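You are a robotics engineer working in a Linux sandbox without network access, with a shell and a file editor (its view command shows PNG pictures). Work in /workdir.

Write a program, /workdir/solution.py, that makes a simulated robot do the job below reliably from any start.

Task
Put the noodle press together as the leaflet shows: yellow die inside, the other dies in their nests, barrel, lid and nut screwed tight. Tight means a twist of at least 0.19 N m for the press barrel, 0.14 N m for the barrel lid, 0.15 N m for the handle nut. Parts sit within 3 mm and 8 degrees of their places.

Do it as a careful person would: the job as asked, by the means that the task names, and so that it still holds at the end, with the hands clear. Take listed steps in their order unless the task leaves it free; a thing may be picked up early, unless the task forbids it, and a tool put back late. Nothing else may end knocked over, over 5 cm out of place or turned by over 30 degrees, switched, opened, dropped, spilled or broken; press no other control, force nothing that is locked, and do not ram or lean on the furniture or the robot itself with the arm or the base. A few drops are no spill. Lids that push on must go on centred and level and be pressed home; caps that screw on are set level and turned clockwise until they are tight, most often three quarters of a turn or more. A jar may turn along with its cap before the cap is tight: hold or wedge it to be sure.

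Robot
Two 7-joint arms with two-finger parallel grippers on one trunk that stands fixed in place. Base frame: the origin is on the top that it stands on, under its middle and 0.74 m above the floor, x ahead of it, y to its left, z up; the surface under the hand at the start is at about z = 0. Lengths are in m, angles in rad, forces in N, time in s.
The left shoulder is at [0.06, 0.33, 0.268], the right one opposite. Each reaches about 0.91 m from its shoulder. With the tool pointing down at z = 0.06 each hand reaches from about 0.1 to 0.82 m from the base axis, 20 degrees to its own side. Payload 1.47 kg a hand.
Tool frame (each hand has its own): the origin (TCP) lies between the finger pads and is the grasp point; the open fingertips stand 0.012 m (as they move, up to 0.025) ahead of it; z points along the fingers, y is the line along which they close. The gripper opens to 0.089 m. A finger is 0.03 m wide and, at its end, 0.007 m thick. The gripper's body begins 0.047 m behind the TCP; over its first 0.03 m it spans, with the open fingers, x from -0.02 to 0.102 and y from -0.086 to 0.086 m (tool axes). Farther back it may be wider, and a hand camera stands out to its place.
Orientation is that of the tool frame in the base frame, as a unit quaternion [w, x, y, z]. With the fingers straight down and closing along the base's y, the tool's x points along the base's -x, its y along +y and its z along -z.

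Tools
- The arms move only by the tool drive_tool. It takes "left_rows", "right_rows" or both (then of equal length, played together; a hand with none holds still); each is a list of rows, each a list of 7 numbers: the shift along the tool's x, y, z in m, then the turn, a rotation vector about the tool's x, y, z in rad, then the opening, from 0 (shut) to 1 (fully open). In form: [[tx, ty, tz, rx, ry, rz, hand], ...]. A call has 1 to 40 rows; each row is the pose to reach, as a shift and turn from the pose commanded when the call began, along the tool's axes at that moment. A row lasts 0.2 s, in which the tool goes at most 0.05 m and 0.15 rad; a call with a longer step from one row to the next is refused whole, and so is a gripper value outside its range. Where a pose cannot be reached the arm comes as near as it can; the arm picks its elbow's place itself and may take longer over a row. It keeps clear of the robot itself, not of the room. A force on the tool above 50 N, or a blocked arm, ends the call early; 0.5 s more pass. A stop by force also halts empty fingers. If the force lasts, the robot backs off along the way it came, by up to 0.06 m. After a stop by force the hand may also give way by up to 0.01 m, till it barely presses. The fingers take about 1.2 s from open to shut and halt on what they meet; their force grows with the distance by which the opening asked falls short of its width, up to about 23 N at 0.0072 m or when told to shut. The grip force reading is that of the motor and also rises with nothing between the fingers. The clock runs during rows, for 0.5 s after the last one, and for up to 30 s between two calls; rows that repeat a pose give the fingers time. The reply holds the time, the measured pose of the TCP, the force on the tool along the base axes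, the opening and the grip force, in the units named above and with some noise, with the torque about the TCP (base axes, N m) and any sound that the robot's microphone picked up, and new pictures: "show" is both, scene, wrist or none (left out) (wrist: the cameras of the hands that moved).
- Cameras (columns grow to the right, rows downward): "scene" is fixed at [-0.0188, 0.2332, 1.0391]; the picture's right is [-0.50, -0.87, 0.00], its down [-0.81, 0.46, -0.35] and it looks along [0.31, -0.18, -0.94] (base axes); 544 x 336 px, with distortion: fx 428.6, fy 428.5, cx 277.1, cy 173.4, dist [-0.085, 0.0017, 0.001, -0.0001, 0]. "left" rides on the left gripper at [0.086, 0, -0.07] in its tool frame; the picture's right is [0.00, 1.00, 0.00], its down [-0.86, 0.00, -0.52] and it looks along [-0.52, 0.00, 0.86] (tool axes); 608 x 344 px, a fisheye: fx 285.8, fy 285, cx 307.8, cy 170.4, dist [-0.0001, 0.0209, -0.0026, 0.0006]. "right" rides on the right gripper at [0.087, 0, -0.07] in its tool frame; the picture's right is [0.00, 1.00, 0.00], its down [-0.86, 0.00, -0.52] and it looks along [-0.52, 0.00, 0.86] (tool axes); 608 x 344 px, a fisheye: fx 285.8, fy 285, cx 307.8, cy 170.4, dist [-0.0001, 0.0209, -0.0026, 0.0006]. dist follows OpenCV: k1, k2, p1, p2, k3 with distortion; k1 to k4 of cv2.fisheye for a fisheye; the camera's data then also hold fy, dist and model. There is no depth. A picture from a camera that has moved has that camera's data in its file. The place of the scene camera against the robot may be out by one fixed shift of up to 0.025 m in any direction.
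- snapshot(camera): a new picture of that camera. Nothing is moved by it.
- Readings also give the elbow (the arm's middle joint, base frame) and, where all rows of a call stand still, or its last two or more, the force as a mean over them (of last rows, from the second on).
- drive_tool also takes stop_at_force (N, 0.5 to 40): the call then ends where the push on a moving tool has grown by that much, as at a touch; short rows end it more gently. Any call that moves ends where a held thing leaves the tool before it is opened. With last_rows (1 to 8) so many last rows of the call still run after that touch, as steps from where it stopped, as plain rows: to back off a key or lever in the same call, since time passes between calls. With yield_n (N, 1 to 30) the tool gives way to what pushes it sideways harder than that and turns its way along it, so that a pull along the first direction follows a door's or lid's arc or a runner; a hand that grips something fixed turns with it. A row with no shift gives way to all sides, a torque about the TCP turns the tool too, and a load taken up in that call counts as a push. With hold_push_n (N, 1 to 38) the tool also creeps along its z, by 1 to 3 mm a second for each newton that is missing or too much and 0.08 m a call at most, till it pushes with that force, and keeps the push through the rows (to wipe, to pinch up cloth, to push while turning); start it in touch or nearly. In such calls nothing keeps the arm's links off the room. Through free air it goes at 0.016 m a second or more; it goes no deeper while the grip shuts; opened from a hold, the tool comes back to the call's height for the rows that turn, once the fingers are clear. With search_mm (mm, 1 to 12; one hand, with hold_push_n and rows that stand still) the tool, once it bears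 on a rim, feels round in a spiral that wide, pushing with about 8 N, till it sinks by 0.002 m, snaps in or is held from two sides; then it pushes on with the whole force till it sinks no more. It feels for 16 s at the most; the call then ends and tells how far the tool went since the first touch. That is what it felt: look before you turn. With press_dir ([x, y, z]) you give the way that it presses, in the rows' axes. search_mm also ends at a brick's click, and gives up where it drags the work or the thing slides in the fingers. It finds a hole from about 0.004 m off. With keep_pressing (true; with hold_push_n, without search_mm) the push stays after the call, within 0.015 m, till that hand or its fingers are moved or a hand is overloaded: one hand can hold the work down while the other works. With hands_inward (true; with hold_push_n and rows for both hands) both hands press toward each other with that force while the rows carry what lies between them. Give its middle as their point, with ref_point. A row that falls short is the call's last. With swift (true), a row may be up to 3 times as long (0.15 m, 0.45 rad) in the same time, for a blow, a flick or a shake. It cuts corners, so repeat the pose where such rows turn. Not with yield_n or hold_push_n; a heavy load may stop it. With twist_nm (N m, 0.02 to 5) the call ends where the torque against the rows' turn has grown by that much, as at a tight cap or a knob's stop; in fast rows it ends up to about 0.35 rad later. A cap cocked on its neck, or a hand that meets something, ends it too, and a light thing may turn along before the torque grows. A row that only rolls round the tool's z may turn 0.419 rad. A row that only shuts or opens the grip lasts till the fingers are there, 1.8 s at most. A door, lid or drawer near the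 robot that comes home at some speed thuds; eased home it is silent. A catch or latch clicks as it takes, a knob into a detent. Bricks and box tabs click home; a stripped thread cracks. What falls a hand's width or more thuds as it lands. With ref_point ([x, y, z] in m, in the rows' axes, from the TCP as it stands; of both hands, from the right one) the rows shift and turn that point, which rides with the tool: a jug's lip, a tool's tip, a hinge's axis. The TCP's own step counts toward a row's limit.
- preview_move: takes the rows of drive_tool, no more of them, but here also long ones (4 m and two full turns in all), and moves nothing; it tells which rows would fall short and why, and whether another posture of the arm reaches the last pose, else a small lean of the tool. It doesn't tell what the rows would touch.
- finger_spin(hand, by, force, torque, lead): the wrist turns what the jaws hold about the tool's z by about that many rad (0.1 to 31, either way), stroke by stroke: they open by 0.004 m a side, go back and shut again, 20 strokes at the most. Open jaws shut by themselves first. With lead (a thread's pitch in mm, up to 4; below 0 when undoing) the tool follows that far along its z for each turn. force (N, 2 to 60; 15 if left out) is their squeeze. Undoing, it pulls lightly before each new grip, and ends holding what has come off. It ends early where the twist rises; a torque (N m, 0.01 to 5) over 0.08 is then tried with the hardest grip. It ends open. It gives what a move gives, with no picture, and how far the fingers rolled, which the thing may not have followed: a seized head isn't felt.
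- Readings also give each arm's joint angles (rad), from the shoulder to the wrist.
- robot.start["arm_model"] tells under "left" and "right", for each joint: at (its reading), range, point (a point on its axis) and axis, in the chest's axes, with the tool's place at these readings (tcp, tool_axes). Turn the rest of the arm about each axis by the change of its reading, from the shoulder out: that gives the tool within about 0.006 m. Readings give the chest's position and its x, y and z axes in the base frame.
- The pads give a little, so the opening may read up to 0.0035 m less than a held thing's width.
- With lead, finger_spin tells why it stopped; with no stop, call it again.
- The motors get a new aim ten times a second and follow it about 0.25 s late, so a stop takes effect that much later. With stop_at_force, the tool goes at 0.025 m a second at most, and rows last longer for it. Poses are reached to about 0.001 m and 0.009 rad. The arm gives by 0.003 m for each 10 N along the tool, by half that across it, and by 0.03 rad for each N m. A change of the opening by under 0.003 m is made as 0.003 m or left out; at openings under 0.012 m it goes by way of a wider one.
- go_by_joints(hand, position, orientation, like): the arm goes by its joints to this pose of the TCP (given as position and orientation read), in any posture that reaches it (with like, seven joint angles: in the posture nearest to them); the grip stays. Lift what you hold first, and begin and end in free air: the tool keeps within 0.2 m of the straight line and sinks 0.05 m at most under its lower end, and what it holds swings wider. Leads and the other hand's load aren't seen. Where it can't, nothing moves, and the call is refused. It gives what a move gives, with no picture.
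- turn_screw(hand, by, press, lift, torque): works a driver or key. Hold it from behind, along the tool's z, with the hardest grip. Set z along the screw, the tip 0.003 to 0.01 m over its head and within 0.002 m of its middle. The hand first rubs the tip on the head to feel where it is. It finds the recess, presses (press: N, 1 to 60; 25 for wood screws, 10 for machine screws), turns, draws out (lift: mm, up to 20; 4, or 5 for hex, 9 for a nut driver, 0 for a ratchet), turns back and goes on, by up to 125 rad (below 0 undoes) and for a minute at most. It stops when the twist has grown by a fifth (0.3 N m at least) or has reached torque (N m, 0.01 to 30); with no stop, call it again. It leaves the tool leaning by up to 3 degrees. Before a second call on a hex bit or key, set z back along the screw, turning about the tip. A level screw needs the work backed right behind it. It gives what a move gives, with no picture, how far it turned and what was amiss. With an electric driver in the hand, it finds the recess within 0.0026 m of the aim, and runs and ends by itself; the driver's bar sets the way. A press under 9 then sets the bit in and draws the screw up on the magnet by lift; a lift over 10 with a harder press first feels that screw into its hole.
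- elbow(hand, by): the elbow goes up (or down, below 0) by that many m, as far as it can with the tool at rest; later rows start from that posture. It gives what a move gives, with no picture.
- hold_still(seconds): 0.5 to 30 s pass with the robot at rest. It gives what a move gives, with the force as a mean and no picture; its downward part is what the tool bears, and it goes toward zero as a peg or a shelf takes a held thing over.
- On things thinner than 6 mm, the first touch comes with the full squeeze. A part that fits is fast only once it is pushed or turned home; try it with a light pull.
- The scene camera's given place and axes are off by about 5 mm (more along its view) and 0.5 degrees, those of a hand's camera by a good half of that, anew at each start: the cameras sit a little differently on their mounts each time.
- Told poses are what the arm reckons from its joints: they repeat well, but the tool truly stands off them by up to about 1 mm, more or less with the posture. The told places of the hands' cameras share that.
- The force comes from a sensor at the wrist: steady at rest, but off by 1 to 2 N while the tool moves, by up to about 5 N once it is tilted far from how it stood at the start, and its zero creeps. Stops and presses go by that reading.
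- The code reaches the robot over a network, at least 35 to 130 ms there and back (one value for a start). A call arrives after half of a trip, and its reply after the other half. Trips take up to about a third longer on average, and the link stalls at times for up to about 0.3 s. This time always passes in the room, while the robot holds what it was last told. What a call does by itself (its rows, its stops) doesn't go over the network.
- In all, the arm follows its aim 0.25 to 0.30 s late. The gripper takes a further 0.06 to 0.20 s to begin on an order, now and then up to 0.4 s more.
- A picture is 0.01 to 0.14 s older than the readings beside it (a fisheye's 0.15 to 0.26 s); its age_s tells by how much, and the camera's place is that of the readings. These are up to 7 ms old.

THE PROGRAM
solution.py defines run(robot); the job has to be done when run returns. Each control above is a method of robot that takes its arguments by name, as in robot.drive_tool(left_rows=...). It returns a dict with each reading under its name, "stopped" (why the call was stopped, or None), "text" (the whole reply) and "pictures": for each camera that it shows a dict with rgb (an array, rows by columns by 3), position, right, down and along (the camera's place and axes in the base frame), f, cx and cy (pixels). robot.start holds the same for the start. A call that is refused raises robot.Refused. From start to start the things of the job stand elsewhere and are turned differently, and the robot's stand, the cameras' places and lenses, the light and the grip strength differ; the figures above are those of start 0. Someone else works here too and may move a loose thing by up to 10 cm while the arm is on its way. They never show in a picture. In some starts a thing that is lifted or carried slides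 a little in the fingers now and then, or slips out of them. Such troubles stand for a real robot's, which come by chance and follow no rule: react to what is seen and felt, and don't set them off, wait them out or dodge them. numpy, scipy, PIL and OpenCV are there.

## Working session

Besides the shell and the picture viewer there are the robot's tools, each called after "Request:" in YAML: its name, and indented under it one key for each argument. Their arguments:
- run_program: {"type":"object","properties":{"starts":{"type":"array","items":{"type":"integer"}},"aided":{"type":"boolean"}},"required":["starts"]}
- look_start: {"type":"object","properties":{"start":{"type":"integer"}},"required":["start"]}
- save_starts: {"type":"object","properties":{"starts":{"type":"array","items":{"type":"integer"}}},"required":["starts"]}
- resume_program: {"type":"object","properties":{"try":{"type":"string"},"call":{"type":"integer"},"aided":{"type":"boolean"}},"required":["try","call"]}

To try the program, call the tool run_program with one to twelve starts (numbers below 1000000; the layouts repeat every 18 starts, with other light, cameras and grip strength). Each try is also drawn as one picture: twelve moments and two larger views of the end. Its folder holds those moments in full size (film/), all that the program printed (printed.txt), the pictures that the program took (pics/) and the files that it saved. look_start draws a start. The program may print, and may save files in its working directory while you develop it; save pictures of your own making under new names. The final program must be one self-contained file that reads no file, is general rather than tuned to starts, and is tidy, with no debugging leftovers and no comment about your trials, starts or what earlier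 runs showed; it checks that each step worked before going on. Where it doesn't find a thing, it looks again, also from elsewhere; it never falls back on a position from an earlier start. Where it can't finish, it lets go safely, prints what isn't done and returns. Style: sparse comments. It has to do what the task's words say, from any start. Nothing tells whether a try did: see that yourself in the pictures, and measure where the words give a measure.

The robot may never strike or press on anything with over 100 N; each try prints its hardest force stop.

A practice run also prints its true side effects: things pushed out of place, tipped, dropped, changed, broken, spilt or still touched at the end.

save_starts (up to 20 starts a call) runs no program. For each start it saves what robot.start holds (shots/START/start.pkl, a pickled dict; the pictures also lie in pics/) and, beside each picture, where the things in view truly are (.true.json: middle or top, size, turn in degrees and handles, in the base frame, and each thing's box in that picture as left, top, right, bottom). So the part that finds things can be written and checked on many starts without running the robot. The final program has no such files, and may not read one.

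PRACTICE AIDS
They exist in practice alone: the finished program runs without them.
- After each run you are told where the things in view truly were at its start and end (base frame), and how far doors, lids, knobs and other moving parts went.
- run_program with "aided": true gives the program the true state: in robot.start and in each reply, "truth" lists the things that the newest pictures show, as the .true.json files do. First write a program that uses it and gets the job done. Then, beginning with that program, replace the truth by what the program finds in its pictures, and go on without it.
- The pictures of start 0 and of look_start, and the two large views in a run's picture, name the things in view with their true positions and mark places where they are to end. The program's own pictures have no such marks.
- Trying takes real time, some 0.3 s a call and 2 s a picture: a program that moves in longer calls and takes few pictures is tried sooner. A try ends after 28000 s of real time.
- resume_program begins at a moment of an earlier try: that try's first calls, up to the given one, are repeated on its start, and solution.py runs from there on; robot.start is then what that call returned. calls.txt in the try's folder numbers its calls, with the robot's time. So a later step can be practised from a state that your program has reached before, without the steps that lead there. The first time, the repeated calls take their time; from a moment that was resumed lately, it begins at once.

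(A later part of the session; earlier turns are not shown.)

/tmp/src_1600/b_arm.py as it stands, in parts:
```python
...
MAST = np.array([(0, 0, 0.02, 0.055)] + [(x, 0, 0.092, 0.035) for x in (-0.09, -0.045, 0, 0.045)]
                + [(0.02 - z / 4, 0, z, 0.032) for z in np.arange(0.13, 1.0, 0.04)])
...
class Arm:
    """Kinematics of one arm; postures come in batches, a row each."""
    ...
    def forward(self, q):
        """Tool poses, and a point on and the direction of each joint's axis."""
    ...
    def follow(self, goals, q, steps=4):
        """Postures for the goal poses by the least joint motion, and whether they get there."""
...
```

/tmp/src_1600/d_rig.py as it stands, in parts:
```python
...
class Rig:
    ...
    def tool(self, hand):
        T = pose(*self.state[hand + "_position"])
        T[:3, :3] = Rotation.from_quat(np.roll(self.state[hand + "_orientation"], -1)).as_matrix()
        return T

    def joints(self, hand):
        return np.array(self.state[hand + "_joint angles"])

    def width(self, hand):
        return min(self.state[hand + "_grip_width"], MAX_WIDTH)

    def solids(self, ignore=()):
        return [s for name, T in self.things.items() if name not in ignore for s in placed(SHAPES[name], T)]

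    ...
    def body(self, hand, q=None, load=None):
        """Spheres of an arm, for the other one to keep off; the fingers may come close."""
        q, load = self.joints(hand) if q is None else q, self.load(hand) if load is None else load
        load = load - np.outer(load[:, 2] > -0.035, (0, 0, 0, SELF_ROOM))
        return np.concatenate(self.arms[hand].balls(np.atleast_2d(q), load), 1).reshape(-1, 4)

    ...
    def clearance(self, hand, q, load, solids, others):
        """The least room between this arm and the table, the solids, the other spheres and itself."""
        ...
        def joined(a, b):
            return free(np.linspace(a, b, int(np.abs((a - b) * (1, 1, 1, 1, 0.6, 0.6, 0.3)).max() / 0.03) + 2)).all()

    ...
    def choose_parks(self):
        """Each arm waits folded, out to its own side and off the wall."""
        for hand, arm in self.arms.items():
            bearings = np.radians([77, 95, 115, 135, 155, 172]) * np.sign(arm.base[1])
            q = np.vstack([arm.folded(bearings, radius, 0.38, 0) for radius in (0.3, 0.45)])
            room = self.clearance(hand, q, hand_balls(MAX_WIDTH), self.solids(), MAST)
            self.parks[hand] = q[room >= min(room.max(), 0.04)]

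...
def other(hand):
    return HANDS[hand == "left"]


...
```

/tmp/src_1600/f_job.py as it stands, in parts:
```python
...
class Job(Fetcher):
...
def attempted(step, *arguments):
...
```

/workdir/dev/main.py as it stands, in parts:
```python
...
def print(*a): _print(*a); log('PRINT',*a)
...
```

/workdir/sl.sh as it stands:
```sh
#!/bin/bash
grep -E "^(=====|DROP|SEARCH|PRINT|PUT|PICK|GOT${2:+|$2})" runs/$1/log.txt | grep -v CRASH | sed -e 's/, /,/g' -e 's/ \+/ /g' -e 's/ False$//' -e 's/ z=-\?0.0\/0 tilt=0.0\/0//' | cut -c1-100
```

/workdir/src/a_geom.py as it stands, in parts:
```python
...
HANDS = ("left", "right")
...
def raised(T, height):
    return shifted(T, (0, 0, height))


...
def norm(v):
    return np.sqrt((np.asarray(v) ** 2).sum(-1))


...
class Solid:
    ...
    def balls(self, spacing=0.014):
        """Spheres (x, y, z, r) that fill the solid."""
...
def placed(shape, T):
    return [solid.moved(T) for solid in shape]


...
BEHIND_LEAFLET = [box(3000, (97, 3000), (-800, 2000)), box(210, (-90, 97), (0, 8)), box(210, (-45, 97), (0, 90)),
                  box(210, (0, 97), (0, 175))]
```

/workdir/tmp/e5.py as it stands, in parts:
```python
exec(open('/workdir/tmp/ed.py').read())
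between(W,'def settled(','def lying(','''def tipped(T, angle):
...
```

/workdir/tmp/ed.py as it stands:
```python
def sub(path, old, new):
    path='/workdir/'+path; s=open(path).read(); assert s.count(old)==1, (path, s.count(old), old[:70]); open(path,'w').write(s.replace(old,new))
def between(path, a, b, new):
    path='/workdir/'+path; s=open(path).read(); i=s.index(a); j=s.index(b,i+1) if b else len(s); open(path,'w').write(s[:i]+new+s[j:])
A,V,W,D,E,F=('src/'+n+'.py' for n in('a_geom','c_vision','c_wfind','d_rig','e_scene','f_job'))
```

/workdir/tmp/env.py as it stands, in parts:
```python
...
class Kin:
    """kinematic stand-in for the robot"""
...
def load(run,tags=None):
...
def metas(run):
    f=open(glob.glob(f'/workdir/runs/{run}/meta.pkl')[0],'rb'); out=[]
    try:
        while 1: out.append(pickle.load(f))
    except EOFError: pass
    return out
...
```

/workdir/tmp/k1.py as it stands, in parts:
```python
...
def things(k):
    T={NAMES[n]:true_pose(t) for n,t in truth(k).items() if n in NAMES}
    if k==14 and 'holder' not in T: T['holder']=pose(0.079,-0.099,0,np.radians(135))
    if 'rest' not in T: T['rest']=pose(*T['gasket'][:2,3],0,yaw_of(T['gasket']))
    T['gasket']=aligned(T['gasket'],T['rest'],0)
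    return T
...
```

Request:
run_program:
  starts: [115,121,122,123,124,125]
  aided: true

```text
start 115: the program ran to its end; ended at 1472 s after 520 calls; force stops 0; side effects: none; picture: runs/047_start115/film.png
truly, at the start (base frame, m): press stand middle [0.215, 0.015, 0.04], turned 100.0 degrees; thin noodle die middle [0.239, 0.266, 0.005], turned 131.0 degrees; flat noodle die middle [0.36, 0.389, 0.005], turned 78.0 degrees; thick noodle die middle [0.24, 0.557, 0.005], turned 166.0 degrees; wide noodle die middle [0.452, 0.095, 0.005], turned 149.0 degrees; die holder middle [0.43, 0.228, 0.015], turned -151.0 degrees; barrel gasket middle [0.474, 0.513, 0.017], turned -72.0 degrees; press plunger middle [0.328, -0.399, 0.066], turned 173.0 degrees; buffer ring middle [0.174, -0.168, 0.006], turned -12.0 degrees; press handle middle [0.323, -0.209, 0.008], turned -120.0 degrees; press barrel middle [0.42, -0.017, 0.028], turned 154.0 degrees; barrel lid middle [0.511, -0.208, 0.009], turned -124.0 degrees; handle nut middle [0.493, -0.128, 0.009], turned -158.0 degrees; leaflet middle [0.641, 0.106, 0.133], turned -94.0 degrees; wooden rest middle [0.474, 0.513, 0.007], turned -72.0 degrees
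truly, at the end (base frame, m): press stand middle [0.215, 0.015, 0.04], turned 100.0 degrees; flat noodle die middle [0.275, -0.04, 0.015], turned -79.0 degrees; thick noodle die middle [0.263, 0.024, 0.015], turned 150.0 degrees; wide noodle die middle [0.251, 0.086, 0.015], turned -80.0 degrees; die holder middle [0.178, 0.007, 0.079], turned -78.0 degrees; buffer ring middle [0.179, 0.008, 0.177], turned 148.0 degrees; press handle middle [0.178, 0.007, 0.195], turned -81.0 degrees; press barrel middle [0.178, 0.007, 0.126], turned -176.0 degrees; barrel lid middle [0.178, 0.007, 0.162], turned 156.0 degrees; handle nut middle [0.178, 0.007, 0.211], turned 104.0 degrees
the plunger slipped out
a viewpoint was left out: the right arm left its way (stopped (right hand): the held thing left the tool; the commanded pose is now the measured one)
the press is put together

start 121: the program ran to its end; ended at 2217 s after 869 calls; force stops 0; side effects: none; picture: runs/047_start121/film.png
truly, at the start (base frame, m): press stand middle [0.41, 0.03, 0.04], turned -71.0 degrees; thin noodle die middle [0.243, 0.147, 0.005], turned 163.0 degrees; flat noodle die middle [0.322, 0.266, 0.005], turned 147.0 degrees; thick noodle die middle [0.236, 0.349, 0.005], turned 43.0 degrees; wide noodle die middle [0.426, 0.21, 0.005], turned 107.0 degrees; die holder middle [0.257, 0.552, 0.015], turned 130.0 degrees; barrel gasket middle [0.448, 0.438, 0.017], turned -113.0 degrees; press plunger middle [0.559, -0.301, 0.066], turned 123.0 degrees; buffer ring middle [0.245, -0.046, 0.006], turned 55.0 degrees; press handle middle [0.437, -0.397, 0.008], turned -97.0 degrees; press barrel middle [0.464, -0.149, 0.028], turned 14.0 degrees; barrel lid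 middle [0.221, -0.142, 0.009], turned -41.0 degrees; handle nut middle [0.244, -0.234, 0.009], turned -81.0 degrees; leaflet middle [0.658, 0.039, 0.133], turned -91.0 degrees; wooden rest middle [0.448, 0.438, 0.007], turned -113.0 degrees
truly, at the end (base frame, m): press stand middle [0.41, 0.03, 0.04], turned -71.0 degrees; flat noodle die middle [0.343, 0.074, 0.015], turned -71.0 degrees; thick noodle die middle [0.365, 0.014, 0.015], turned -123.0 degrees; wide noodle die middle [0.386, -0.047, 0.015], turned 109.0 degrees; die holder middle [0.444, 0.042, 0.079], turned 110.0 degrees; buffer ring middle [0.444, 0.042, 0.177], turned 15.0 degrees; press handle middle [0.444, 0.042, 0.195], turned -71.0 degrees; press barrel middle [0.444, 0.042, 0.126], turned -13.0 degrees; barrel lid middle [0.444, 0.042, 0.162], turned -23.0 degrees; handle nut middle [0.444, 0.042, 0.211], turned -170.0 degrees
the blue die slipped out
the holder slipped out
the yellow die does not seem to sit in its place
the barrel slipped out
the lid slipped out
the press is put together

start 122: the program ran to its end; ended at 1836 s after 703 calls; force stops 0; side effects: none; picture: runs/047_start122/film.png
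truly, at the start (base frame, m): press stand middle [0.266, -0.186, 0.04], turned 74.0 degrees; thin noodle die middle [0.282, 0.091, 0.005], turned -179.0 degrees; flat noodle die middle [-0.037, -0.171, 0.005], turned 129.0 degrees; thick noodle die middle [0.149, 0.015, 0.005], turned -143.0 degrees; wide noodle die middle [0.034, 0.183, 0.005], turned 170.0 degrees; die holder middle [0.079, -0.099, 0.015], turned 135.0 degrees; barrel gasket middle [0.116, 0.11, 0.017], turned -48.0 degrees; press plunger middle [0.48, -0.21, 0.066], turned -125.0 degrees; buffer ring middle [0.387, -0.432, 0.006], turned -56.0 degrees; press handle middle [0.581, -0.169, 0.008], turned -87.0 degrees; press barrel middle [0.414, -0.059, 0.028], turned 43.0 degrees; barrel lid middle [0.599, -0.525, 0.009], turned 69.0 degrees; handle nut middle [0.316, -0.4, 0.009], turned 98.0 degrees; leaflet middle [0.578, 0.078, 0.133], turned -44.0 degrees
truly, at the end (base frame, m): press stand middle [0.266, -0.186, 0.04], turned 74.0 degrees; flat noodle die middle [0.296, -0.261, 0.015], turned -100.0 degrees; thick noodle die middle [0.314, -0.199, 0.015], turned 22.0 degrees; wide noodle die middle [0.331, -0.138, 0.015], turned 74.0 degrees; die holder middle [0.23, -0.177, 0.079], turned 76.0 degrees; press handle middle [0.23, -0.178, 0.195], turned -105.0 degrees; press barrel middle [0.23, -0.177, 0.126], turned -126.0 degrees; barrel lid middle [0.23, -0.177, 0.162], turned -83.0 degrees; handle nut middle [0.23, -0.178, 0.211], turned -11.0 degrees
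the green die is not where it was
the blue die slipped out
the gasket does not seem to sit in its place
the press is put together

start 123: the program ran to its end; ended at 1495 s after 519 calls; force stops 0; side effects: none; picture: runs/047_start123/film.png
truly, at the start (base frame, m): press stand middle [0.354, -0.004, 0.04], turned -177.0 degrees; thin noodle die middle [0.169, 0.137, 0.005], turned 14.0 degrees; flat noodle die middle [0.403, 0.264, 0.005], turned 96.0 degrees; thick noodle die middle [0.208, 0.258, 0.005], turned -150.0 degrees; wide noodle die middle [0.362, 0.171, 0.005], turned 150.0 degrees; die holder middle [0.258, 0.357, 0.015], turned -161.0 degrees; barrel gasket middle [0.407, 0.374, 0.017], turned -96.0 degrees; press plunger middle [0.184, -0.161, 0.066], turned 146.0 degrees; buffer ring middle [0.363, -0.224, 0.006], turned 8.0 degrees; press handle middle [0.305, -0.319, 0.008], turned 120.0 degrees; press barrel middle [0.479, -0.357, 0.028], turned 49.0 degrees; barrel lid middle [0.159, 0.008, 0.009], turned 40.0 degrees; handle nut middle [0.266, -0.151, 0.009], turned -137.0 degrees; leaflet middle [0.623, -0.081, 0.133], turned -91.0 degrees; wooden rest middle [0.407, 0.374, 0.007], turned -96.0 degrees
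truly, at the end (base frame, m): press stand middle [0.354, -0.004, 0.04], turned -177.0 degrees; flat noodle die middle [0.416, 0.048, 0.015], turned -177.0 degrees; thick noodle die middle [0.352, 0.046, 0.015], turned -83.0 degrees; wide noodle die middle [0.288, 0.041, 0.015], turned -176.0 degrees; die holder middle [0.356, -0.042, 0.079], turned -178.0 degrees; buffer ring middle [0.356, -0.042, 0.177], turned -4.0 degrees; press handle middle [0.356, -0.043, 0.195], turned 3.0 degrees; press barrel middle [0.356, -0.042, 0.126], turned -76.0 degrees; barrel lid middle [0.356, -0.042, 0.162], turned 131.0 degrees; handle nut middle [0.356, -0.043, 0.211], turned 43.0 degrees
the press is put together

start 124: the program ran to its end; ended at 1681 s after 618 calls; force stops 0; side effects: none; picture: runs/047_start124/film.png
truly, at the start (base frame, m): press stand middle [0.419, 0.187, 0.04], turned -71.0 degrees; thin noodle die middle [0.51, 0.379, 0.005], turned 77.0 degrees; flat noodle die middle [0.232, 0.198, 0.005], turned -87.0 degrees; thick noodle die middle [0.379, 0.371, 0.005], turned 79.0 degrees; wide noodle die middle [0.47, 0.514, 0.005], turned 41.0 degrees; die holder middle [0.147, 0.459, 0.015], turned -59.0 degrees; barrel gasket middle [0.321, 0.539, 0.017], turned -102.0 degrees; press plunger middle [0.519, 0.016, 0.066], turned 169.0 degrees; buffer ring middle [0.209, -0.172, 0.006], turned 154.0 degrees; press handle middle [0.313, -0.281, 0.008], turned -163.0 degrees; press barrel middle [0.152, -0.026, 0.028], turned -42.0 degrees; barrel lid middle [0.424, -0.164, 0.009], turned 34.0 degrees; handle nut middle [0.359, -0.011, 0.009], turned -124.0 degrees; wooden rest middle [0.321, 0.539, 0.007], turned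 -102.0 degrees; leaflet middle [0.665, 0.131, 0.133], turned -89.0 degrees
truly, at the end (base frame, m): press stand middle [0.419, 0.187, 0.04], turned -71.0 degrees; flat noodle die middle [0.351, 0.231, 0.015], turned -68.0 degrees; thick noodle die middle [0.372, 0.17, 0.015], turned 35.0 degrees; wide noodle die middle [0.394, 0.11, 0.015], turned -70.0 degrees; die holder middle [0.454, 0.2, 0.079], turned 109.0 degrees; buffer ring middle [0.455, 0.2, 0.177], turned 45.0 degrees; press handle middle [0.454, 0.199, 0.195], turned 109.0 degrees; press barrel middle [0.454, 0.2, 0.126], turned -81.0 degrees; barrel lid middle [0.454, 0.2, 0.162], turned -106.0 degrees; handle nut middle [0.454, 0.199, 0.211], turned 39.0 degrees; wooden rest middle [0.322, 0.539, 0.007], turned -102.0 degrees
the holder slipped out
the holder slipped out
the holder is not where it was
the press is put together

start 125: the program ran to its end; ended at 1677 s after 612 calls; force stops 0; side effects: none; picture: runs/047_start125/film.png
truly, at the start (base frame, m): press stand middle [0.374, -0.18, 0.04], turned 28.0 degrees; thin noodle die middle [0.414, 0.341, 0.005], turned -77.0 degrees; flat noodle die middle [0.501, 0.068, 0.005], turned 135.0 degrees; thick noodle die middle [0.237, 0.086, 0.005], turned -25.0 degrees; wide noodle die middle [0.459, 0.178, 0.005], turned 66.0 degrees; die holder middle [0.359, 0.038, 0.015], turned 145.0 degrees; barrel gasket middle [0.284, 0.201, 0.017], turned -73.0 degrees; press plunger middle [0.295, -0.499, 0.066], turned 39.0 degrees; buffer ring middle [0.177, -0.463, 0.006], turned 151.0 degrees; press handle middle [0.538, -0.543, 0.008], turned 17.0 degrees; press barrel middle [0.21, -0.391, 0.028], turned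 -11.0 degrees; barrel lid middle [0.144, -0.163, 0.009], turned -40.0 degrees; handle nut middle [0.144, -0.254, 0.009], turned 141.0 degrees; leaflet middle [0.636, -0.213, 0.133], turned -93.0 degrees; wooden rest middle [0.284, 0.201, 0.007], turned -73.0 degrees
truly, at the end (base frame, m): press stand middle [0.374, -0.18, 0.04], turned 28.0 degrees; flat noodle die middle [0.34, -0.253, 0.015], turned 30.0 degrees; thick noodle die middle [0.396, -0.223, 0.015], turned -126.0 degrees; wide noodle die middle [0.453, -0.193, 0.015], turned 28.0 degrees; die holder middle [0.357, -0.148, 0.079], turned 29.0 degrees; buffer ring middle [0.357, -0.148, 0.177], turned -138.0 degrees; press handle middle [0.357, -0.148, 0.195], turned 28.0 degrees; press barrel middle [0.357, -0.148, 0.126], turned 51.0 degrees; barrel lid middle [0.357, -0.148, 0.162], turned -153.0 degrees; handle nut middle [0.357, -0.148, 0.211], turned -168.0 degrees; wooden rest middle [0.284, 0.201, 0.007], turned -73.0 degrees; leaflet middle [0.636, -0.213, 0.133], turned -93.0 degrees
a viewpoint was left out: the right arm left its way (None)
the orange die is not where it was
no free way for the left arm
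no free way for the right arm
no free way for the left arm
no free way for the right arm
the press is put together
```

```bash
cd /workdir; W=150 ./sl.sh 047_start121 'CHECK|GRIP|SIGHT|CLOSE|PRESS' | awk '/===== holder/,/===== barrel/'; echo; ./sl.sh 047_start122 'CHECK|GRIP|SIGHT|CLOSE' | awk '/===== green/,/===== orange/'
```

```text
===== holder call 248 cpu 107
PICK holder left 0.6 lean 0
SIGHT holder err=[0.5,0.2] yaw=130/130 s=0.38
SIGHT holder err=[0.2,-0.3] yaw=130/130 s=0.38
PRINT the holder slipped out
CLOSE holder s=0.18 4 [ 0.571 -0.01 0.027] tilt 74 up
CLOSE holder s=0.30 4 [0.473 0.239 0.016] tilt 1 up
CLOSE holder s=0.13 4 [0.569 0.031 0.014] tilt 71 up
CLOSE holder s=0.13 4 [0.449 0.049 0.075] tilt 33 up
SEARCH holder err=[-0.2,0.2] yaw=161/-17
PICK holder left 0.2 lean 0
SIGHT holder err=[-0.5,-1.0] yaw=163/-17 s=0.47
SIGHT holder err=[-0.6,-0.2] yaw=164/-17 s=0.38
GRIP holder err=[-0.3,-1.3] z=109.0/109 tilt=0.3/0 yaw=-71/109 s=0.43 ch [-0.9] free s=0.44 [-1.0,0.
PRESS err=[-0.2,-1.7] yaw=-71/-71 s=0.51 change [0.6,-1.1] axis [0.4448 0.0404]
PRESS err=[-0.4,-1.5] yaw=-71/-71 s=0.52 change [-0.2,0.2] axis [0.4446 0.0407]
CHECK holder err=[0.1,-1.2] z=64.0/64 tilt=0.0/0 yaw=-70/109 s=0.34 off [0.5,0.1] true=[0.445,0.042,
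===== yellow die call 386 cpu 148
PICK yellow die right 0.3 lean 0
SIGHT yellow die err=[1.8,1.2] yaw=-76/163 s=0.70
SIGHT yellow die err=[2.4,0.4] yaw=-77/163 s=0.64
GRIP yellow die err=[0.2,0.2] z=130.5/130 tilt=0.2/0 yaw=109/-11 s=0.53 ch [1.4] free s=0.62 [3.7,-2
PRESS err=[1.7,0.7] yaw=-71/-71 s=0.51 change [2.1,2.0] axis [0.4467 0.0426]
PRESS err=[1.9,0.3] yaw=-71/-71 s=0.56 change [0.2,-0.3] axis [0.4469 0.0424]
CHECK yellow die err=[6.2,3.0] z=72.0/72 tilt=0.0/0 yaw=-69/-12 s=0.10 off [4.4,2.6] true=[0.445,0.0
PRINT the yellow die does not seem to sit in its place
PRESS err=[-0.0,-1.1] yaw=-71/-71 s=0.44 change [-1.9,-1.3] axis [0.445 0.041]
CHECK yellow die err=[0.7,-1.1] z=72.0/72 tilt=0.0/0 yaw=-72/-12 s=0.17 off [0.7,-0.1] true=[0.445,0
SEARCH yellow die err=[-0.0,-1.0] z=72.0/72 tilt=0.0/0 yaw=-71/-12 True
===== gasket call 427 cpu 154
PICK gasket left 2.4 lean 0
SIGHT gasket err=[0.4,-1.4] z=14.0/14 tilt=0.0/0 yaw=69/-113 s=0.47
SIGHT gasket err=[0.3,-1.4] z=14.0/14 tilt=0.0/0 yaw=69/-113 s=0.52
GRIP gasket err=[-0.1,-0.9] z=130.9/129 tilt=0.3/2 yaw=-5/-176 s=0.55 ch [-0.2] free s=0.58 [-0.7,-0
PRESS err=[0.1,-1.3] yaw=-71/-71 s=0.48 change [0.1,-0.2] axis [0.4451 0.0408]
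PRESS err=[0.1,-1.4] yaw=-71/-71 s=0.49 change [0.0,-0.1] axis [0.4451 0.0407]
CHECK gasket err=[0.2,-0.8] z=81.0/81 tilt=0.0/0 yaw=-68/-177 s=0.19 off [1.2,-0.5] true=[0.446,0.04
===== barrel call 449 cpu 167

===== green die call 70 cpu 49
PICK green die left 0.8 lean 0
SIGHT green die err=[-0.9,-0.3] yaw=129/129 s=0.78
SIGHT green die err=[63.1,75.7] yaw=129/129 s=0.10
PRINT the green die is not where it was
SEARCH green die err=[-0.9,-1.2] yaw=-51/129
PICK green die right 1.4 lean 22
SIGHT green die err=[0.2,-1.2] yaw=129/129 s=0.85
SIGHT green die err=[0.5,-0.8] yaw=128/129 s=0.74
PUT green die 0.3 [ 0.25 -0.0036 0.0347]
PICK green die left 0.5 lean 0
SIGHT green die err=[-1.2,-0.2] yaw=68/67 s=0.43
SIGHT green die err=[-0.6,-0.1] yaw=69/67 s=0.45
GRIP green die err=[-0.9,0.5] z=52.1/51 tilt=0.4/0 yaw=-103/-101 s=0.46 ch [-1.5] free s=0.50 [-1.3,
CHECK green die err=[-0.9,0.2] z=10.0/10 tilt=0.0/0 yaw=74/-100 s=0.64 off [1.8,1.7] true=[0.296,-0.
===== orange die call 155 cpu 69
```

```bash
cd /workdir && cat lg.sh; grep -n "PRINT" runs/047_start125/log.txt | cut -c1-140; grep -n -B3 "PRINT a viewpoint" runs/047_start125/log.txt | cut -c1-420; tail -12 runs/047_start125/log.txt | cut -c1-150
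```

```text
#!/bin/bash
# lg.sh RUN [from-regex [to-regex]] : compact log without call lines ; CALLS=1 to include
f=runs/$1/log.txt
if [ -n "$2" ]; then sed -n "/$2/,/${3:-NOPE}/p" $f; else cat $f; fi | { if [ -z "$CALLS" ]; then grep -v "^#"; else cat; fi; } | grep -v -e FOUND -e '^  ' -e Traceback | sed -e 's/ z=-\?0.0\/0 tilt=0.0\/0//' -e 's/ true=.*//' -e 's/, /,/g' -e "s/'stop_at_force'/sf/" -e 's/ axis .*//' -e 's/ now lies on the row.*//' | cut -c1-${W:-170}
105:PRINT a viewpoint was left out: the right arm left its way (None)
187:PRINT the orange die is not where it was
758:PRINT no free way for the left arm
759:PRINT no free way for the right arm
760:PRINT no free way for the left arm
761:PRINT no free way for the right arm
762:PRINT the press is put together
102-#102 drive r t=227.8 p=[0.0555, -0.771, 0.3298] F=[0.1, 0.1, 0.3] w=0.0 g=17.9 q7=-1.805 Tz=-0.01 {'show': 'wrist'}  
103-#103 go_by r t=229.7 p=[0.2091, -0.5531, 0.4118] F=[-0.1, -0.3, 0.4] w=0.0 g=18.0 q7=-1.131 Tz=0.0 dq=0.003   
104-#104 go_by r t=231.3 p=[0.1781, -0.3848, 0.3797] F=[-0.1, -0.3, 0.3] w=0.0 g=17.3 q7=-0.819 Tz=0.01 dq=0.456 like=[-0.51, -1.48, -0.1, 2.54, 0.09, 1.73, -0.45] got=[-0.97, -1.45, -0.04, 2.52, 0.28, 1.81, -0.82]   
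105:PRINT a viewpoint was left out: the right arm left its way (None)
#608 drive l t=1666.9 p=[0.3563, -0.1486, 0.233] F=[0.2, -0.6, 0.4] w=0.0389 g=0.2 q7=1.56 Tz=0.02   
#609 finge l t=1673.2 p=[0.3562, -0.1485, 0.233] F=[0.1, -0.6, 0.4] w=0.0389 g=0.1 q7=0.925 Tz=0.02 {'by': np.float64(0.6544984694978737), 'force': 20
#610 drive l t=1675.1 p=[0.3567, -0.1493, 0.2329] F=[0.0, -0.6, 0.4] w=0.0389 g=0.0 q7=1.552 Tz=0.02   
#611 drive l t=1676.1 p=[0.3557, -0.1475, 0.2826] F=[0.0, -0.9, -0.1] w=0.0389 g=0.0 q7=1.543 Tz=0.02   
#612 drive l t=1677.0 p=[0.3559, -0.1476, 0.2827] F=[0.0, -0.8, 0.3] w=0.0389 g=0.0 q7=1.543 Tz=0.01 {'show': 'wrist'}  
PRESS err=[-0.6, -1.0] z=0.0/0 tilt=0.0/0 yaw=28/28 s=0.61 change [0.1, 0.5] axis [ 0.3561 -0.1483]
CHECK nut err=[-0.9, -0.4] z=203.0/203 tilt=0.0/0 yaw=29/-168 s=0.52 off [0.0, -0.1] true=[0.357, -0.148, 0.211] z=[0.203, 0.22] yaw=-168.0 tilt=0
PRINT no free way for the left arm
PRINT no free way for the right arm
PRINT no free way for the left arm
PRINT no free way for the right arm
PRINT the press is put together
```

View /workdir/runs/047_start125/film.png

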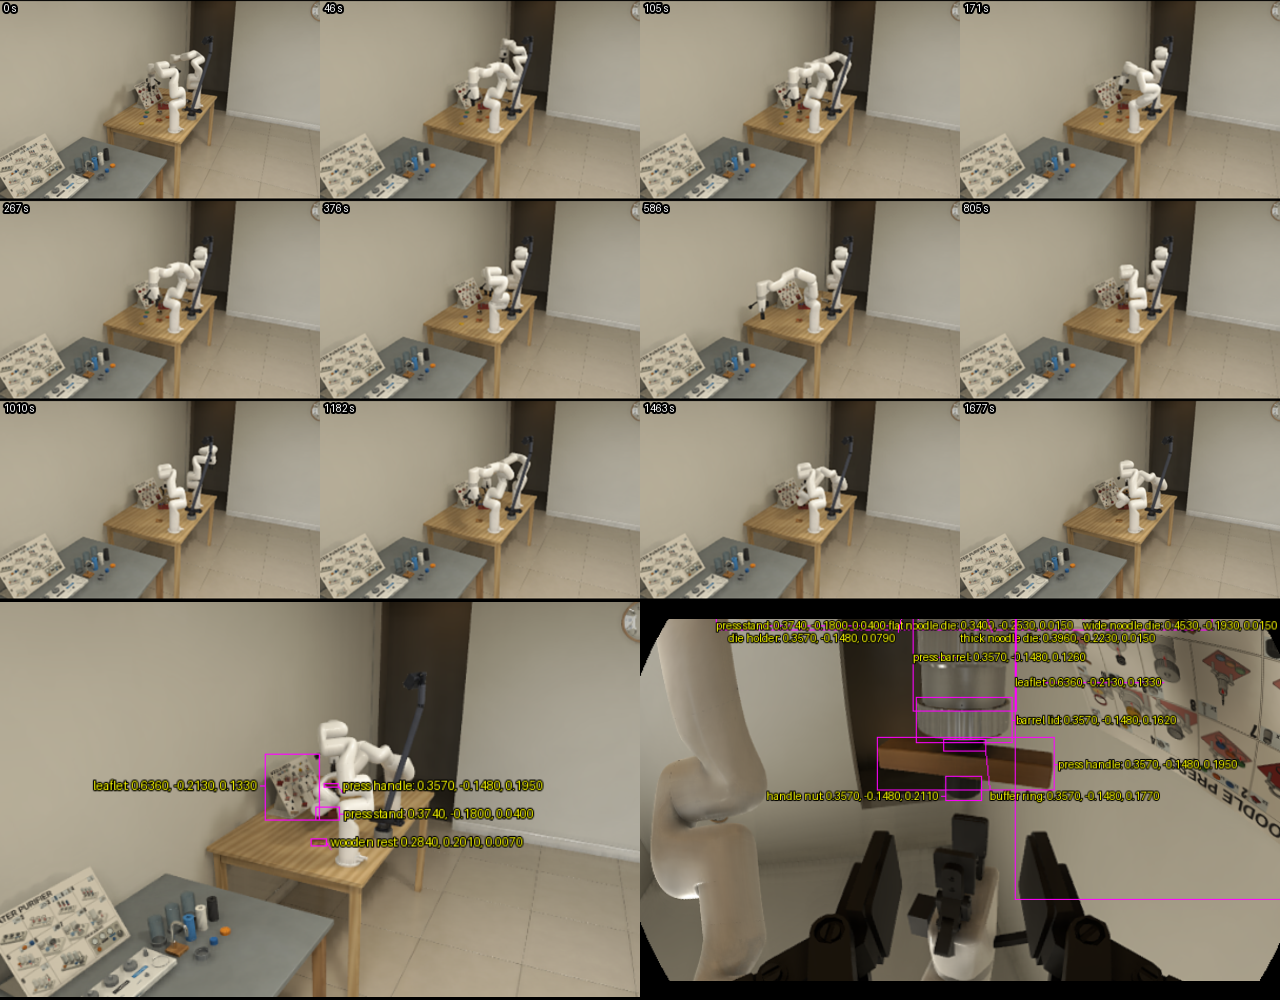

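```bash
cd /workdir && cat src/b_arm.py | sed -n 1,200p
```

```text
# ---------------------------------------------------------------- the robot's body

MAX_WIDTH = 0.0888


def reach_of_tips(width):
    """How far the fingertips stand ahead of the TCP; they swing on 55 mm links."""
    return np.sqrt(0.055 ** 2 - (width / 2 - 0.0089) ** 2) - 0.03


def finger_shape(width):
    w, t = 500 * width, 1000 * reach_of_tips(width)
    one = [box(15, (w, w + 7), (t - 11, t)), box(15, (w, w + 12.5), (t - 42, t - 11)),
           box(12, (w - 2, w + 24), (t - 62, t - 42))]
    return one + placed(one, pose(yaw=PI))


def hand_balls(width):
    """Spheres (x, y, z, r) in the tool frame, with the room that they are to keep."""
    fingers = balls_of(finger_shape(width)) + (0, 0, 0, 0.001)
    knuckle = 0.044 + 0.4 * width, -0.042 - 0.3 * width
    body = [(0, side * knuckle[0], knuckle[1], 0.014) for side in (-1, 1)]
    body += [(0, y, z, r) for y in (-0.03, 0, 0.03) for z, r in ((-0.068, 0.03), (-0.1, 0.036), (-0.135, 0.04))]
    body += [(0, 0, -0.175, 0.046), (-0.04, 0, -0.102, 0.032), (0.06, 0, -0.108, 0.014), (0.093, 0, -0.083, 0.027)]
    return np.vstack([fingers, body])


MAST = np.array([(0, 0, 0.02, 0.055)] + [(x, 0, 0.092, 0.035) for x in (-0.09, -0.045, 0, 0.045)]
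                + [(0.02 - z / 4, 0, z, 0.032) for z in np.arange(0.13, 1.0, 0.04)])


def rodrigues(axis, angle):
    K = np.cross(np.eye(3), axis)
    return np.eye(3) + np.sin(angle)[:, None, None] * K + (1 - np.cos(angle))[:, None, None] * (K @ K)


class Arm:
    """Kinematics of one arm; postures come in batches, a row each."""

    def __init__(self, model, chest):
        self.zero = np.array(model["at"])
        self.low, self.high = np.array(model["range"]).T
        self.points = np.array(model["point"]) + chest
        self.axes = np.array(model["axis"]) / norm(model["axis"])[:, None]
        self.tool = pose(*np.array(model["tcp"]) + chest)
        self.tool[:3, :3] = Rotation.from_matrix(np.array(model["tool_axes"]).T).as_matrix()
        self.base, self.roll_sense = self.points[0, :2], np.sign(self.axes[6] @ self.tool[:3, 2])
        self.random = np.random.default_rng(0)
        self.column = np.array([(*self.base, z, 0.05) for z in np.arange(0.04, 0.25, 0.03)]
                               + [(*self.base, -0.015, 0.07)])

    def forward(self, q):
        """Tool poses, and a point on and the direction of each joint's axis."""
        R, t = np.tile(np.eye(3), (len(q), 1, 1)), np.zeros((len(q), 3))
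        points, axes = [], []
        for point, axis, angle in zip(self.points, self.axes, (q - self.zero).T):
            points.append(R @ point + t)
            axes.append(R @ axis)
            R = R @ rodrigues(axis, angle)
            t = points[-1] - R @ point
        T = np.tile(np.eye(4), (len(q), 1, 1))
        T[:, :3, :3], T[:, :3, 3] = R, t
        return T @ self.tool, np.stack(points, 1), np.stack(axes, 1)

    def follow(self, goals, q, steps=4):
        """Postures for the goal poses by the least joint motion, and whether they get there."""
        for step in range(steps + 1):
            T, points, axes = self.forward(q)
            shift = goals[:, :3, 3] - T[:, :3, 3]
            turn = Rotation.from_matrix(goals[:, :3, :3] @ T[:, :3, :3].transpose(0, 2, 1)).as_rotvec()
            if step == steps:
                return q, (norm(shift) < 3e-4) & (norm(turn) < 2e-3)
            J = np.concatenate([np.cross(axes, T[:, None, :3, 3] - points), 0.3 * axes], 2)
            error = np.c_[shift, 0.3 * turn][..., None]
            change = (J @ np.linalg.solve(J.transpose(0, 2, 1) @ J + 1e-4 * np.eye(6), error))[..., 0]
            q = q + change / np.maximum(1, np.abs(change).max(1, keepdims=True) / 0.5)

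    def postures(self, goals, tries=1):
        """`tries` postures for each goal, the plainest first, and whether they reach it."""
        goals = np.repeat(goals, tries, 0)
        number = np.arange(len(goals)) % tries
        wrist = goals[:, :2, 3] - 0.2 * goals[:, :2, 2] - self.base
        span = np.clip(norm(wrist), 0.2, 0.65)
        azimuth = np.arctan2(wrist[:, 1], wrist[:, 0]) * self.axes[0, 2]
        swing, zero = 0.6 * ((number + 1) // 2) * (-1) ** number, 0 * span
        q = np.c_[azimuth + swing, 2.5 * span - 0.9, -swing, 3.3 - 3 * span, zero, zero + 0.8, zero]
        q[number > 4] = self.random.uniform(self.low, self.high, q[number > 4].shape)
        x_axis = (goals[:, None, :3, 0] @ self.forward(q)[0][:, :3, :3])[:, 0]
        q[:, 6] += np.arctan2(x_axis[:, 1], x_axis[:, 0]) * self.roll_sense
        for _ in range(8):
            q[:, 1::2] = np.clip(q[:, 1::2], self.low[1::2] + 0.2, self.high[1::2] - 0.2)
            q, there = self.follow(goals, q)
        q[:, ::2] = wrap(q[:, ::2])
        return q, there

    def folded(self, bearings, radius, height, roll):
        """Postures with the tool pointing down at this distance from the base, and the last joint at `roll`."""
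        q = self.postures(np.array([pose(*self.base, height, a) @ downward((radius, 0, 0), 0) for a in bearings]))[0]
        q[:, 6] = roll
        return q

    def waypoints(self, ends, count):
        """Postures to pass between two ends: straight over them, or about `count` at random and some folded ones."""
        ways = self.random.uniform((-0.7, -0.7, 1), (0.7, 0.7, 1), (count // 15, 3)) if count else np.array([(0, 0, 1)])
        q, found = np.repeat(ends, len(ways), 0), []
        tools = self.forward(q)[0]
        for height in np.arange(0.05, 0.36, 0.08 if count else 0.05):
            q, there = self.follow(shifted(tools, height * np.tile(ways, (2, 1))), q, 8)
            found.append(q[there])
        if count:
            points = self.random.uniform((0.1, -0.35, 0.2), (0.5, 0.35, 0.5), (count, 3)) + (0, self.base[1], 0)
            q, there = self.postures(np.array([downward(p, 0) for p in points]), 3)
            q[:, 6] = self.random.uniform(-2.9, 2.9, len(q))
            found.append(q[there])
            found += [self.folded(turns(10) + self.random.random(), 0.15, 0.46, roll) for roll in (-2.4, 2.4)]
        q = np.vstack(found)
        return q[self.slack(q) > 0.06]

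    def apart(self, postures, q):
        """How far the joints of each of these postures lie from those of q, at the most."""
        points = self.forward(np.vstack([postures, q]))[1]
        return norm(points[:-1] - points[-1]).max(1)

    def slack(self, q):
        return np.minimum(q - self.low, self.high - q).min(-1)

    def balls(self, q, load):
        """Spheres of the upper arm, of the forearm, and of the wrist with `load` (tool frame)."""
        T, P, A = self.forward(q)
        shoulder, top, elbow, wrist, flange = P[:, 1], P[:, 2], P[:, 3], P[:, 4], P[:, 6]
        root = wrist - A[:, 4] * ((wrist - elbow) * A[:, 4]).sum(1, keepdims=True)
        head = flange - A[:, 6] * ((flange - wrist) * A[:, 6]).sum(1, keepdims=True)

        def chain(a, b, count, radius):
            return np.stack([np.c_[a + (b - a) * k, np.full(len(q), radius)] for k in np.linspace(0, 1, count)], 1)

        def across(centre, axis, half, radius):
            return chain(centre - half * axis, centre + half * axis, 3, radius)

        upper = [across(shoulder + k * (top - shoulder), A[:, 1], 0.065, 0.052) for k in (0, 0.2, 0.4)]
        upper += [chain(shoulder + 0.6 * (top - shoulder), top, 3, 0.056)]
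        fore = [across(elbow, A[:, 3], 0.05, 0.052), across(root, A[:, 3], 0.04, 0.052), chain(root, wrist, 8, 0.054)]
        hand = [across(wrist, A[:, 5], 0.035, 0.05), chain(head, head + 0.03 * T[:, :3, 2], 2, 0.048),
                np.dstack([carry(T, load[:, :3]), np.tile(load[:, 3], (len(q), 1))])]
        return [np.concatenate(part, 1) for part in (upper, fore, hand)]


def ball_gap(a, b):
    """The least gap between two sets of spheres, for each posture."""
    square = (a[..., :3] ** 2).sum(-1)[..., None] + (b[..., :3] ** 2).sum(-1)[..., None, :]
    span = np.sqrt(np.maximum(square - 2 * a[..., :3] @ np.swapaxes(b[..., :3], -1, -2), 0))
    return (span - a[..., 3, None] - b[..., None, :, 3]).min((-1, -2))
```

```bash
cd /workdir && cat > tmp/h4.py <<'EOF'
exec(open('/workdir/tmp/env.py').read())
def final(run_):
    M=metas(run_); f=open(f'/workdir/runs/{run_}/views.pkl','rb'); st=pickle.load(f)
    try:
        while 1: x=pickle.load(f)
    except EOFError: pass
    k=Kin(0); k.start=st; k.arms={h:Arm(st['arm_model'][h],np.array(st['chest position'])) for h in HANDS}
    j=Job(k); j.things=dict(M[0]['things']); j.walls=placed(BEHIND_LEAFLET,j.things['leaflet']); j.choose_parks()
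    j.things=dict(M[-1]['things']); k.s=j.state=dict(x['state'],text='',stopped=None)
    for h in HANDS: j.aim[h]=j.tool(h); j.opening[h]=j.width(h)
    return j
if __name__=='__main__':
  j=final(sys.argv[1])
  for h in HANDS:
    print(h,j.joints(h),j.tool(h)[:3,3],j.tool(h)[:3,2],'room',j.clearance(h,j.joints(h)[None],j.load(h),j.solids(),j.body(other(h))),'parks',j.clearance(h,j.parks[h],j.load(h),[],j.body(other(h))))
    print(j.parks[h][0])
  for h in 3*HANDS: t=time.time(); print(h,attempted(j.park,h),round(time.time()-t,1))
EOF
OMP_NUM_THREADS=1 python tmp/h4.py 047_start125; grep -c "no free way" runs/0[34]*/printed.txt | grep -v ":0"
```

```text
left [ 0.798  0.302  0.26   1.51  -0.073  1.34   1.543] [ 0.356 -0.148  0.283] [-0.005 -0.003 -1.   ] room [0.04] parks [0.03  0.035 0.059 0.063 0.039 0.03  0.034 0.066 0.11  0.123 0.115 0.078]
[-1.344 -0.58  -0.     2.13  -0.     1.592  0.   ]
right [ 1.499  0.859 -0.34   1.478 -0.62   2.161 -0.672] [ 0.328 -0.028  0.195] [ 0.223 -0.975  0.   ] room [0.049] parks [0.119 0.119 0.101 0.066 0.103 0.119 0.123 0.123 0.123 0.123 0.123 0.123]
[-1.344 -0.58   0.     2.13   0.     1.592  0.   ]
no free way for the left arm
left False 10.7
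no free way for the right arm
right False 12.3
no free way for the left arm
left False 11.2
no free way for the right arm
right False 13.5
no free way for the left arm
left False 11.9
no free way for the right arm
right False 14.3
runs/031_start14/printed.txt:2
runs/031_start17/printed.txt:4
runs/041_start100/printed.txt:1
runs/042_start104/printed.txt:1
runs/047_start125/printed.txt:4
```

```bash
cd /workdir && awk '/===== tighten nut/,0' runs/047_start125/log.txt | grep -E "^#" | grep -v finge | cut -c1-60 | head -24; cat > tmp/h5.py <<'EOF'
__name__='x'
exec(open('/workdir/tmp/h4.py').read())
j=final('047_start125')
h='left'; arm=j.arms[h]; q=j.joints(h)[None]; T=j.tool(h)
oth=j.body('right')
for dz in np.arange(0,0.36,0.05):
    q,th=arm.follow(raised(T,dz)[None],q,8); print(round(dz,2),th,q[0],j.clearance(h,q,j.load(h),j.solids(),oth),j.clearance(h,q,j.load(h),j.solids(),MAST))
for k,p in enumerate(j.parks[h]):
    way=np.linspace(j.joints(h),p,30); c=j.clearance(h,way,j.load(h),j.solids(),oth); print(k,c.min().round(3),c.argmin(),j.clearance(h,way,j.load(h),j.solids(),MAST).min().round(3))
print(arm.forward(j.joints(h)[None])[1][0]); print(j.arms['right'].forward(j.joints('right')[None])[1][0])
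EOF
OMP_NUM_THREADS=1 python tmp/h5.py
```

```text
#542 drive r t=1336.0 p=[0.161, -0.7682, 0.3801] F=[0.1, -1.
#543 go_by l t=1338.4 p=[0.5159, 0.1214, 0.3286] F=[-0.7, 0.
#544 go_by l t=1340.7 p=[0.4899, 0.4, 0.36] F=[-0.5, 0.2, 0.
#545 go_by l t=1342.2 p=[0.3268, 0.5806, 0.3768] F=[-0.6, 0.
#546 go_by l t=1344.5 p=[0.1284, 0.6225, 0.3801] F=[-0.5, 0.
#547 go_by r t=1346.8 p=[0.4385, -0.6389, 0.4114] F=[-0.3, -
#548 go_by r t=1348.5 p=[0.581, -0.343, 0.433] F=[0.1, -1.7,
#549 go_by r t=1350.1 p=[0.4985, -0.0051, 0.4459] F=[0.3, -1
#550 go_by r t=1351.5 p=[0.4084, 0.0053, 0.2507] F=[-0.4, -1
#551 go_by r t=1352.8 p=[0.3281, -0.028, 0.1948] F=[-0.6, -1
#552 drive r t=1355.9 p=[0.3421, -0.0861, 0.1949] F=[-0.3, -
#553 drive r t=1358.1 p=[0.3421, -0.086, 0.1949] F=[-0.3, -1
#554 drive l t=1360.0 p=[0.1275, 0.6222, 0.38] F=[-0.5, 0.3,
#555 go_by l t=1362.4 p=[0.3265, 0.5808, 0.3772] F=[-0.5, 0.
#556 go_by l t=1364.1 p=[0.4881, 0.3994, 0.3599] F=[-0.4, 0.
#557 go_by l t=1366.4 p=[0.516, 0.1232, 0.3281] F=[-0.6, 0.2
#558 go_by l t=1368.1 p=[0.3553, -0.1472, 0.2823] F=[-0.5, 0
#559 drive l t=1369.7 p=[0.3565, -0.1472, 0.2827] F=[-0.3, -
#560 drive l t=1373.2 p=[0.3568, -0.1482, 0.2377] F=[-0.6, 0
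#562 drive l t=1392.0 p=[0.3564, -0.1487, 0.2378] F=[-0.5, 0
#564 drive l t=1404.5 p=[0.356, -0.149, 0.2372] F=[-0.7, 0.0
#566 drive l t=1416.9 p=[0.3564, -0.1487, 0.2373] F=[-0.4, 0
#568 drive l t=1429.3 p=[0.3567, -0.1495, 0.2366] F=[-0.3, 0
#570 drive l t=1441.7 p=[0.3561, -0.1486, 0.2365] F=[-0.4, 0
0.0 [ True] [ 0.798  0.301  0.26   1.512 -0.072  1.339  1.544] [0.039] [0.039]
0.05 [ True] [ 0.807  0.313  0.263  1.352 -0.074  1.486  1.544] [0.083] [0.089]
0.1 [ True] [ 0.826  0.363  0.265  1.136 -0.087  1.654  1.548] [0.105] [0.11]
0.15 [ True] [ 0.875  0.489  0.264  0.788 -0.122  1.877  1.553] [0.037] [0.08]
0.2 [False] [ 0.837  0.431  0.324  0.8   -0.135  1.921  1.591] [0.073] [0.073]
0.25 [False] [ 0.772  0.397  0.424  0.8   -0.153  1.973  1.659] [0.065] [0.065]
0.3 [False] [ 0.685  0.388  0.567  0.8   -0.18   2.028  1.763] [0.058] [0.058]
0.35 [False] [ 0.601  0.405  0.728  0.8   -0.206  2.093  1.904] [0.05] [0.05]
0 0.009 22 0.04
1 0.009 19 0.04
2 0.009 17 0.04
3 0.009 15 0.04
4 0.009 13 0.04
5 0.009 12 0.04
6 0.009 22 0.04
7 0.009 19 0.04
8 0.009 17 0.04
9 0.009 15 0.04
10 0.009 13 0.04
11 0.009 12 0.04
[[ 0.06   0.33   0.268]
 [ 0.06   0.33   0.268]
 [ 0.121  0.268  0.548]
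 [ 0.145  0.224  0.533]
 [ 0.32  -0.081  0.53 ]
 [ 0.32  -0.081  0.53 ]
 [ 0.357 -0.147  0.433]]
[[ 0.06  -0.33   0.268]
 [ 0.06  -0.33   0.268]
 [ 0.076 -0.109  0.46 ]
 [ 0.096 -0.078  0.422]
 [ 0.227  0.202  0.255]
 [ 0.227  0.202  0.255]
 [ 0.295  0.118  0.195]]
```

```bash
cd /workdir && python - <<'EOF'
exec(open('tmp/ed.py').read())
sub('src/b_arm.py','''            found.append(q[there])
            found += [self.folded''','''            found += [q[there], np.linspace(*ends, count // 2) + self.random.normal(0, 0.25, (count // 2, 7))]
            found += [self.folded''')
EOF
for r in 047_start125 031_start17 031_start14 041_start100 042_start104; do echo $r; OMP_NUM_THREADS=1 python tmp/h4.py $r | grep -E "^(left|right) (True|False)" | tr '\n' ';'; echo; done; grep -B2 -A1 "no free way" runs/041_start100/printed.txt runs/042_start104/printed.txt | cut -c1-150
```

```text
047_start125
left False 11.1;right False 12.6;left False 10.8;right False 12.0;left False 11.1;right False 12.3;
031_start17
left False 11.3;right False 12.7;left False 11.1;right False 12.4;left False 11.1;right False 12.5;
031_start14
left True 0.1;right True 0.1;left True 0.0;right True 0.0;left True 0.0;right True 0.0;
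041_start100
left True 4.7;right True 0.1;left True 0.0;right True 0.0;left True 0.0;right True 0.0;
042_start104
left True 1.0;right True 0.1;left True 0.0;right True 0.0;left True 0.0;right True 0.0;
runs/041_start100/printed.txt-the press is not where it was
runs/041_start100/printed.txt-the nut is not where it was
runs/041_start100/printed.txt:no free way for the left arm
runs/041_start100/printed.txt-the press is put together
--
runs/042_start104/printed.txt:no free way for the left arm
runs/042_start104/printed.txt-the press is put together
```

```bash
cd /workdir && cat > tmp/h5.py <<'EOF'
__name__='x'
exec(open('/workdir/tmp/h4.py').read())
j=final('047_start125')
h='left'; arm=j.arms[h]; q0=j.joints(h); oth=j.body('right'); load=j.load(h)
way=np.linspace(q0,j.parks[h][0],30)
for q in way[::2]:
    u,f,e=arm.balls(q[None],load); b=np.concatenate([u,f,e],1)[0]
    d=norm(b[:,None,:3]-oth[:,:3])-b[:,None,3]-oth[:,3]; i,k=np.unravel_index(d.argmin(),d.shape)
    print(q.round(2),d.min().round(3),i,b[i],k,oth[k])
print(u.shape,f.shape,e.shape)
_sp=shortest_path
def shortest_path(stops,joined):
    n=[0,0]; C=[]
    def jj(a,b): r=joined(a,b); n[int(r)]+=1; C.append((a,b,r)); return r
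    p=_sp(stops,jj); print(len(stops),n,p is not None); 
    print('  from start',[int(r) for a,b,r in C if np.allclose(a,stops[0])],' to goal',[int(r) for a,b,r in C if np.allclose(b,stops[1])]); return p
attempted(j.park,h)
EOF
OMP_NUM_THREADS=1 python tmp/h5.py
```

```text
[ 0.8   0.3   0.26  1.51 -0.07  1.34  1.54] 0.053 23 [0.274 0.003 0.552 0.054] 15 [ 0.134 -0.035  0.488  0.052]
[ 0.65  0.24  0.24  1.55 -0.07  1.36  1.44] 0.096 1 [0.06  0.33  0.268 0.052] 28 [0.201 0.196 0.233 0.05 ]
[ 0.5   0.18  0.22  1.6  -0.06  1.37  1.33] 0.09 0 [0.029 0.273 0.268 0.052] 28 [0.201 0.196 0.233 0.05 ]
[ 0.35  0.12  0.21  1.64 -0.06  1.39  1.22] 0.08 0 [0.037 0.269 0.268 0.052] 28 [0.201 0.196 0.233 0.05 ]
[ 0.21  0.06  0.19  1.68 -0.05  1.41  1.12] 0.071 0 [0.047 0.266 0.268 0.052] 28 [0.201 0.196 0.233 0.05 ]
[ 0.06 -0.    0.17  1.72 -0.05  1.43  1.01] 0.062 0 [0.056 0.265 0.268 0.052] 28 [0.201 0.196 0.233 0.05 ]
[-0.09 -0.06  0.15  1.77 -0.04  1.44  0.9 ] 0.054 0 [0.066 0.265 0.268 0.052] 28 [0.201 0.196 0.233 0.05 ]
[-0.24 -0.12  0.13  1.81 -0.04  1.46  0.8 ] 0.046 0 [0.075 0.267 0.268 0.052] 28 [0.201 0.196 0.233 0.05 ]
[-0.38 -0.18  0.12  1.85 -0.03  1.48  0.69] 0.04 0 [0.084 0.27  0.268 0.052] 28 [0.201 0.196 0.233 0.05 ]
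[-0.53 -0.25  0.1   1.89 -0.03  1.5   0.59] 0.036 0 [0.093 0.274 0.268 0.052] 28 [0.201 0.196 0.233 0.05 ]
[-0.68 -0.31  0.08  1.94 -0.02  1.51  0.48] 0.033 0 [0.101 0.28  0.268 0.052] 28 [0.201 0.196 0.233 0.05 ]
[-0.83 -0.37  0.06  1.98 -0.02  1.53  0.37] 0.032 0 [0.108 0.286 0.268 0.052] 28 [0.201 0.196 0.233 0.05 ]
[-0.97 -0.43  0.04  2.02 -0.01  1.55  0.27] 0.034 0 [0.114 0.294 0.268 0.052] 28 [0.201 0.196 0.233 0.05 ]
[-1.12 -0.49  0.03  2.07 -0.01  1.57  0.16] 0.037 0 [0.119 0.302 0.268 0.052] 28 [0.201 0.196 0.233 0.05 ]
[-1.27 -0.55  0.01  2.11 -0.    1.58  0.05] 0.042 0 [0.122 0.311 0.268 0.052] 28 [0.201 0.196 0.233 0.05 ]
(1, 12, 4) (1, 14, 4) (1, 58, 4)
8 [16, 5] False
  from start [0, 1, 0, 0, 1, 0]  to goal [0, 0, 1, 1, 0, 0, 1]
76 [200, 43] False
  from start [1, 1, 1, 1]  to goal [1, 1, 0, 1, 1, 0, 1, 0, 0, 0, 0, 0, 0, 0, 0, 0, 0, 0, 0]
251 [200, 65] False
  from start [1, 1]  to goal [1, 1, 1, 1]
681 [200, 61] False
  from start [1, 1]  to goal [1, 1, 1, 1]
no free way for the left arm
```

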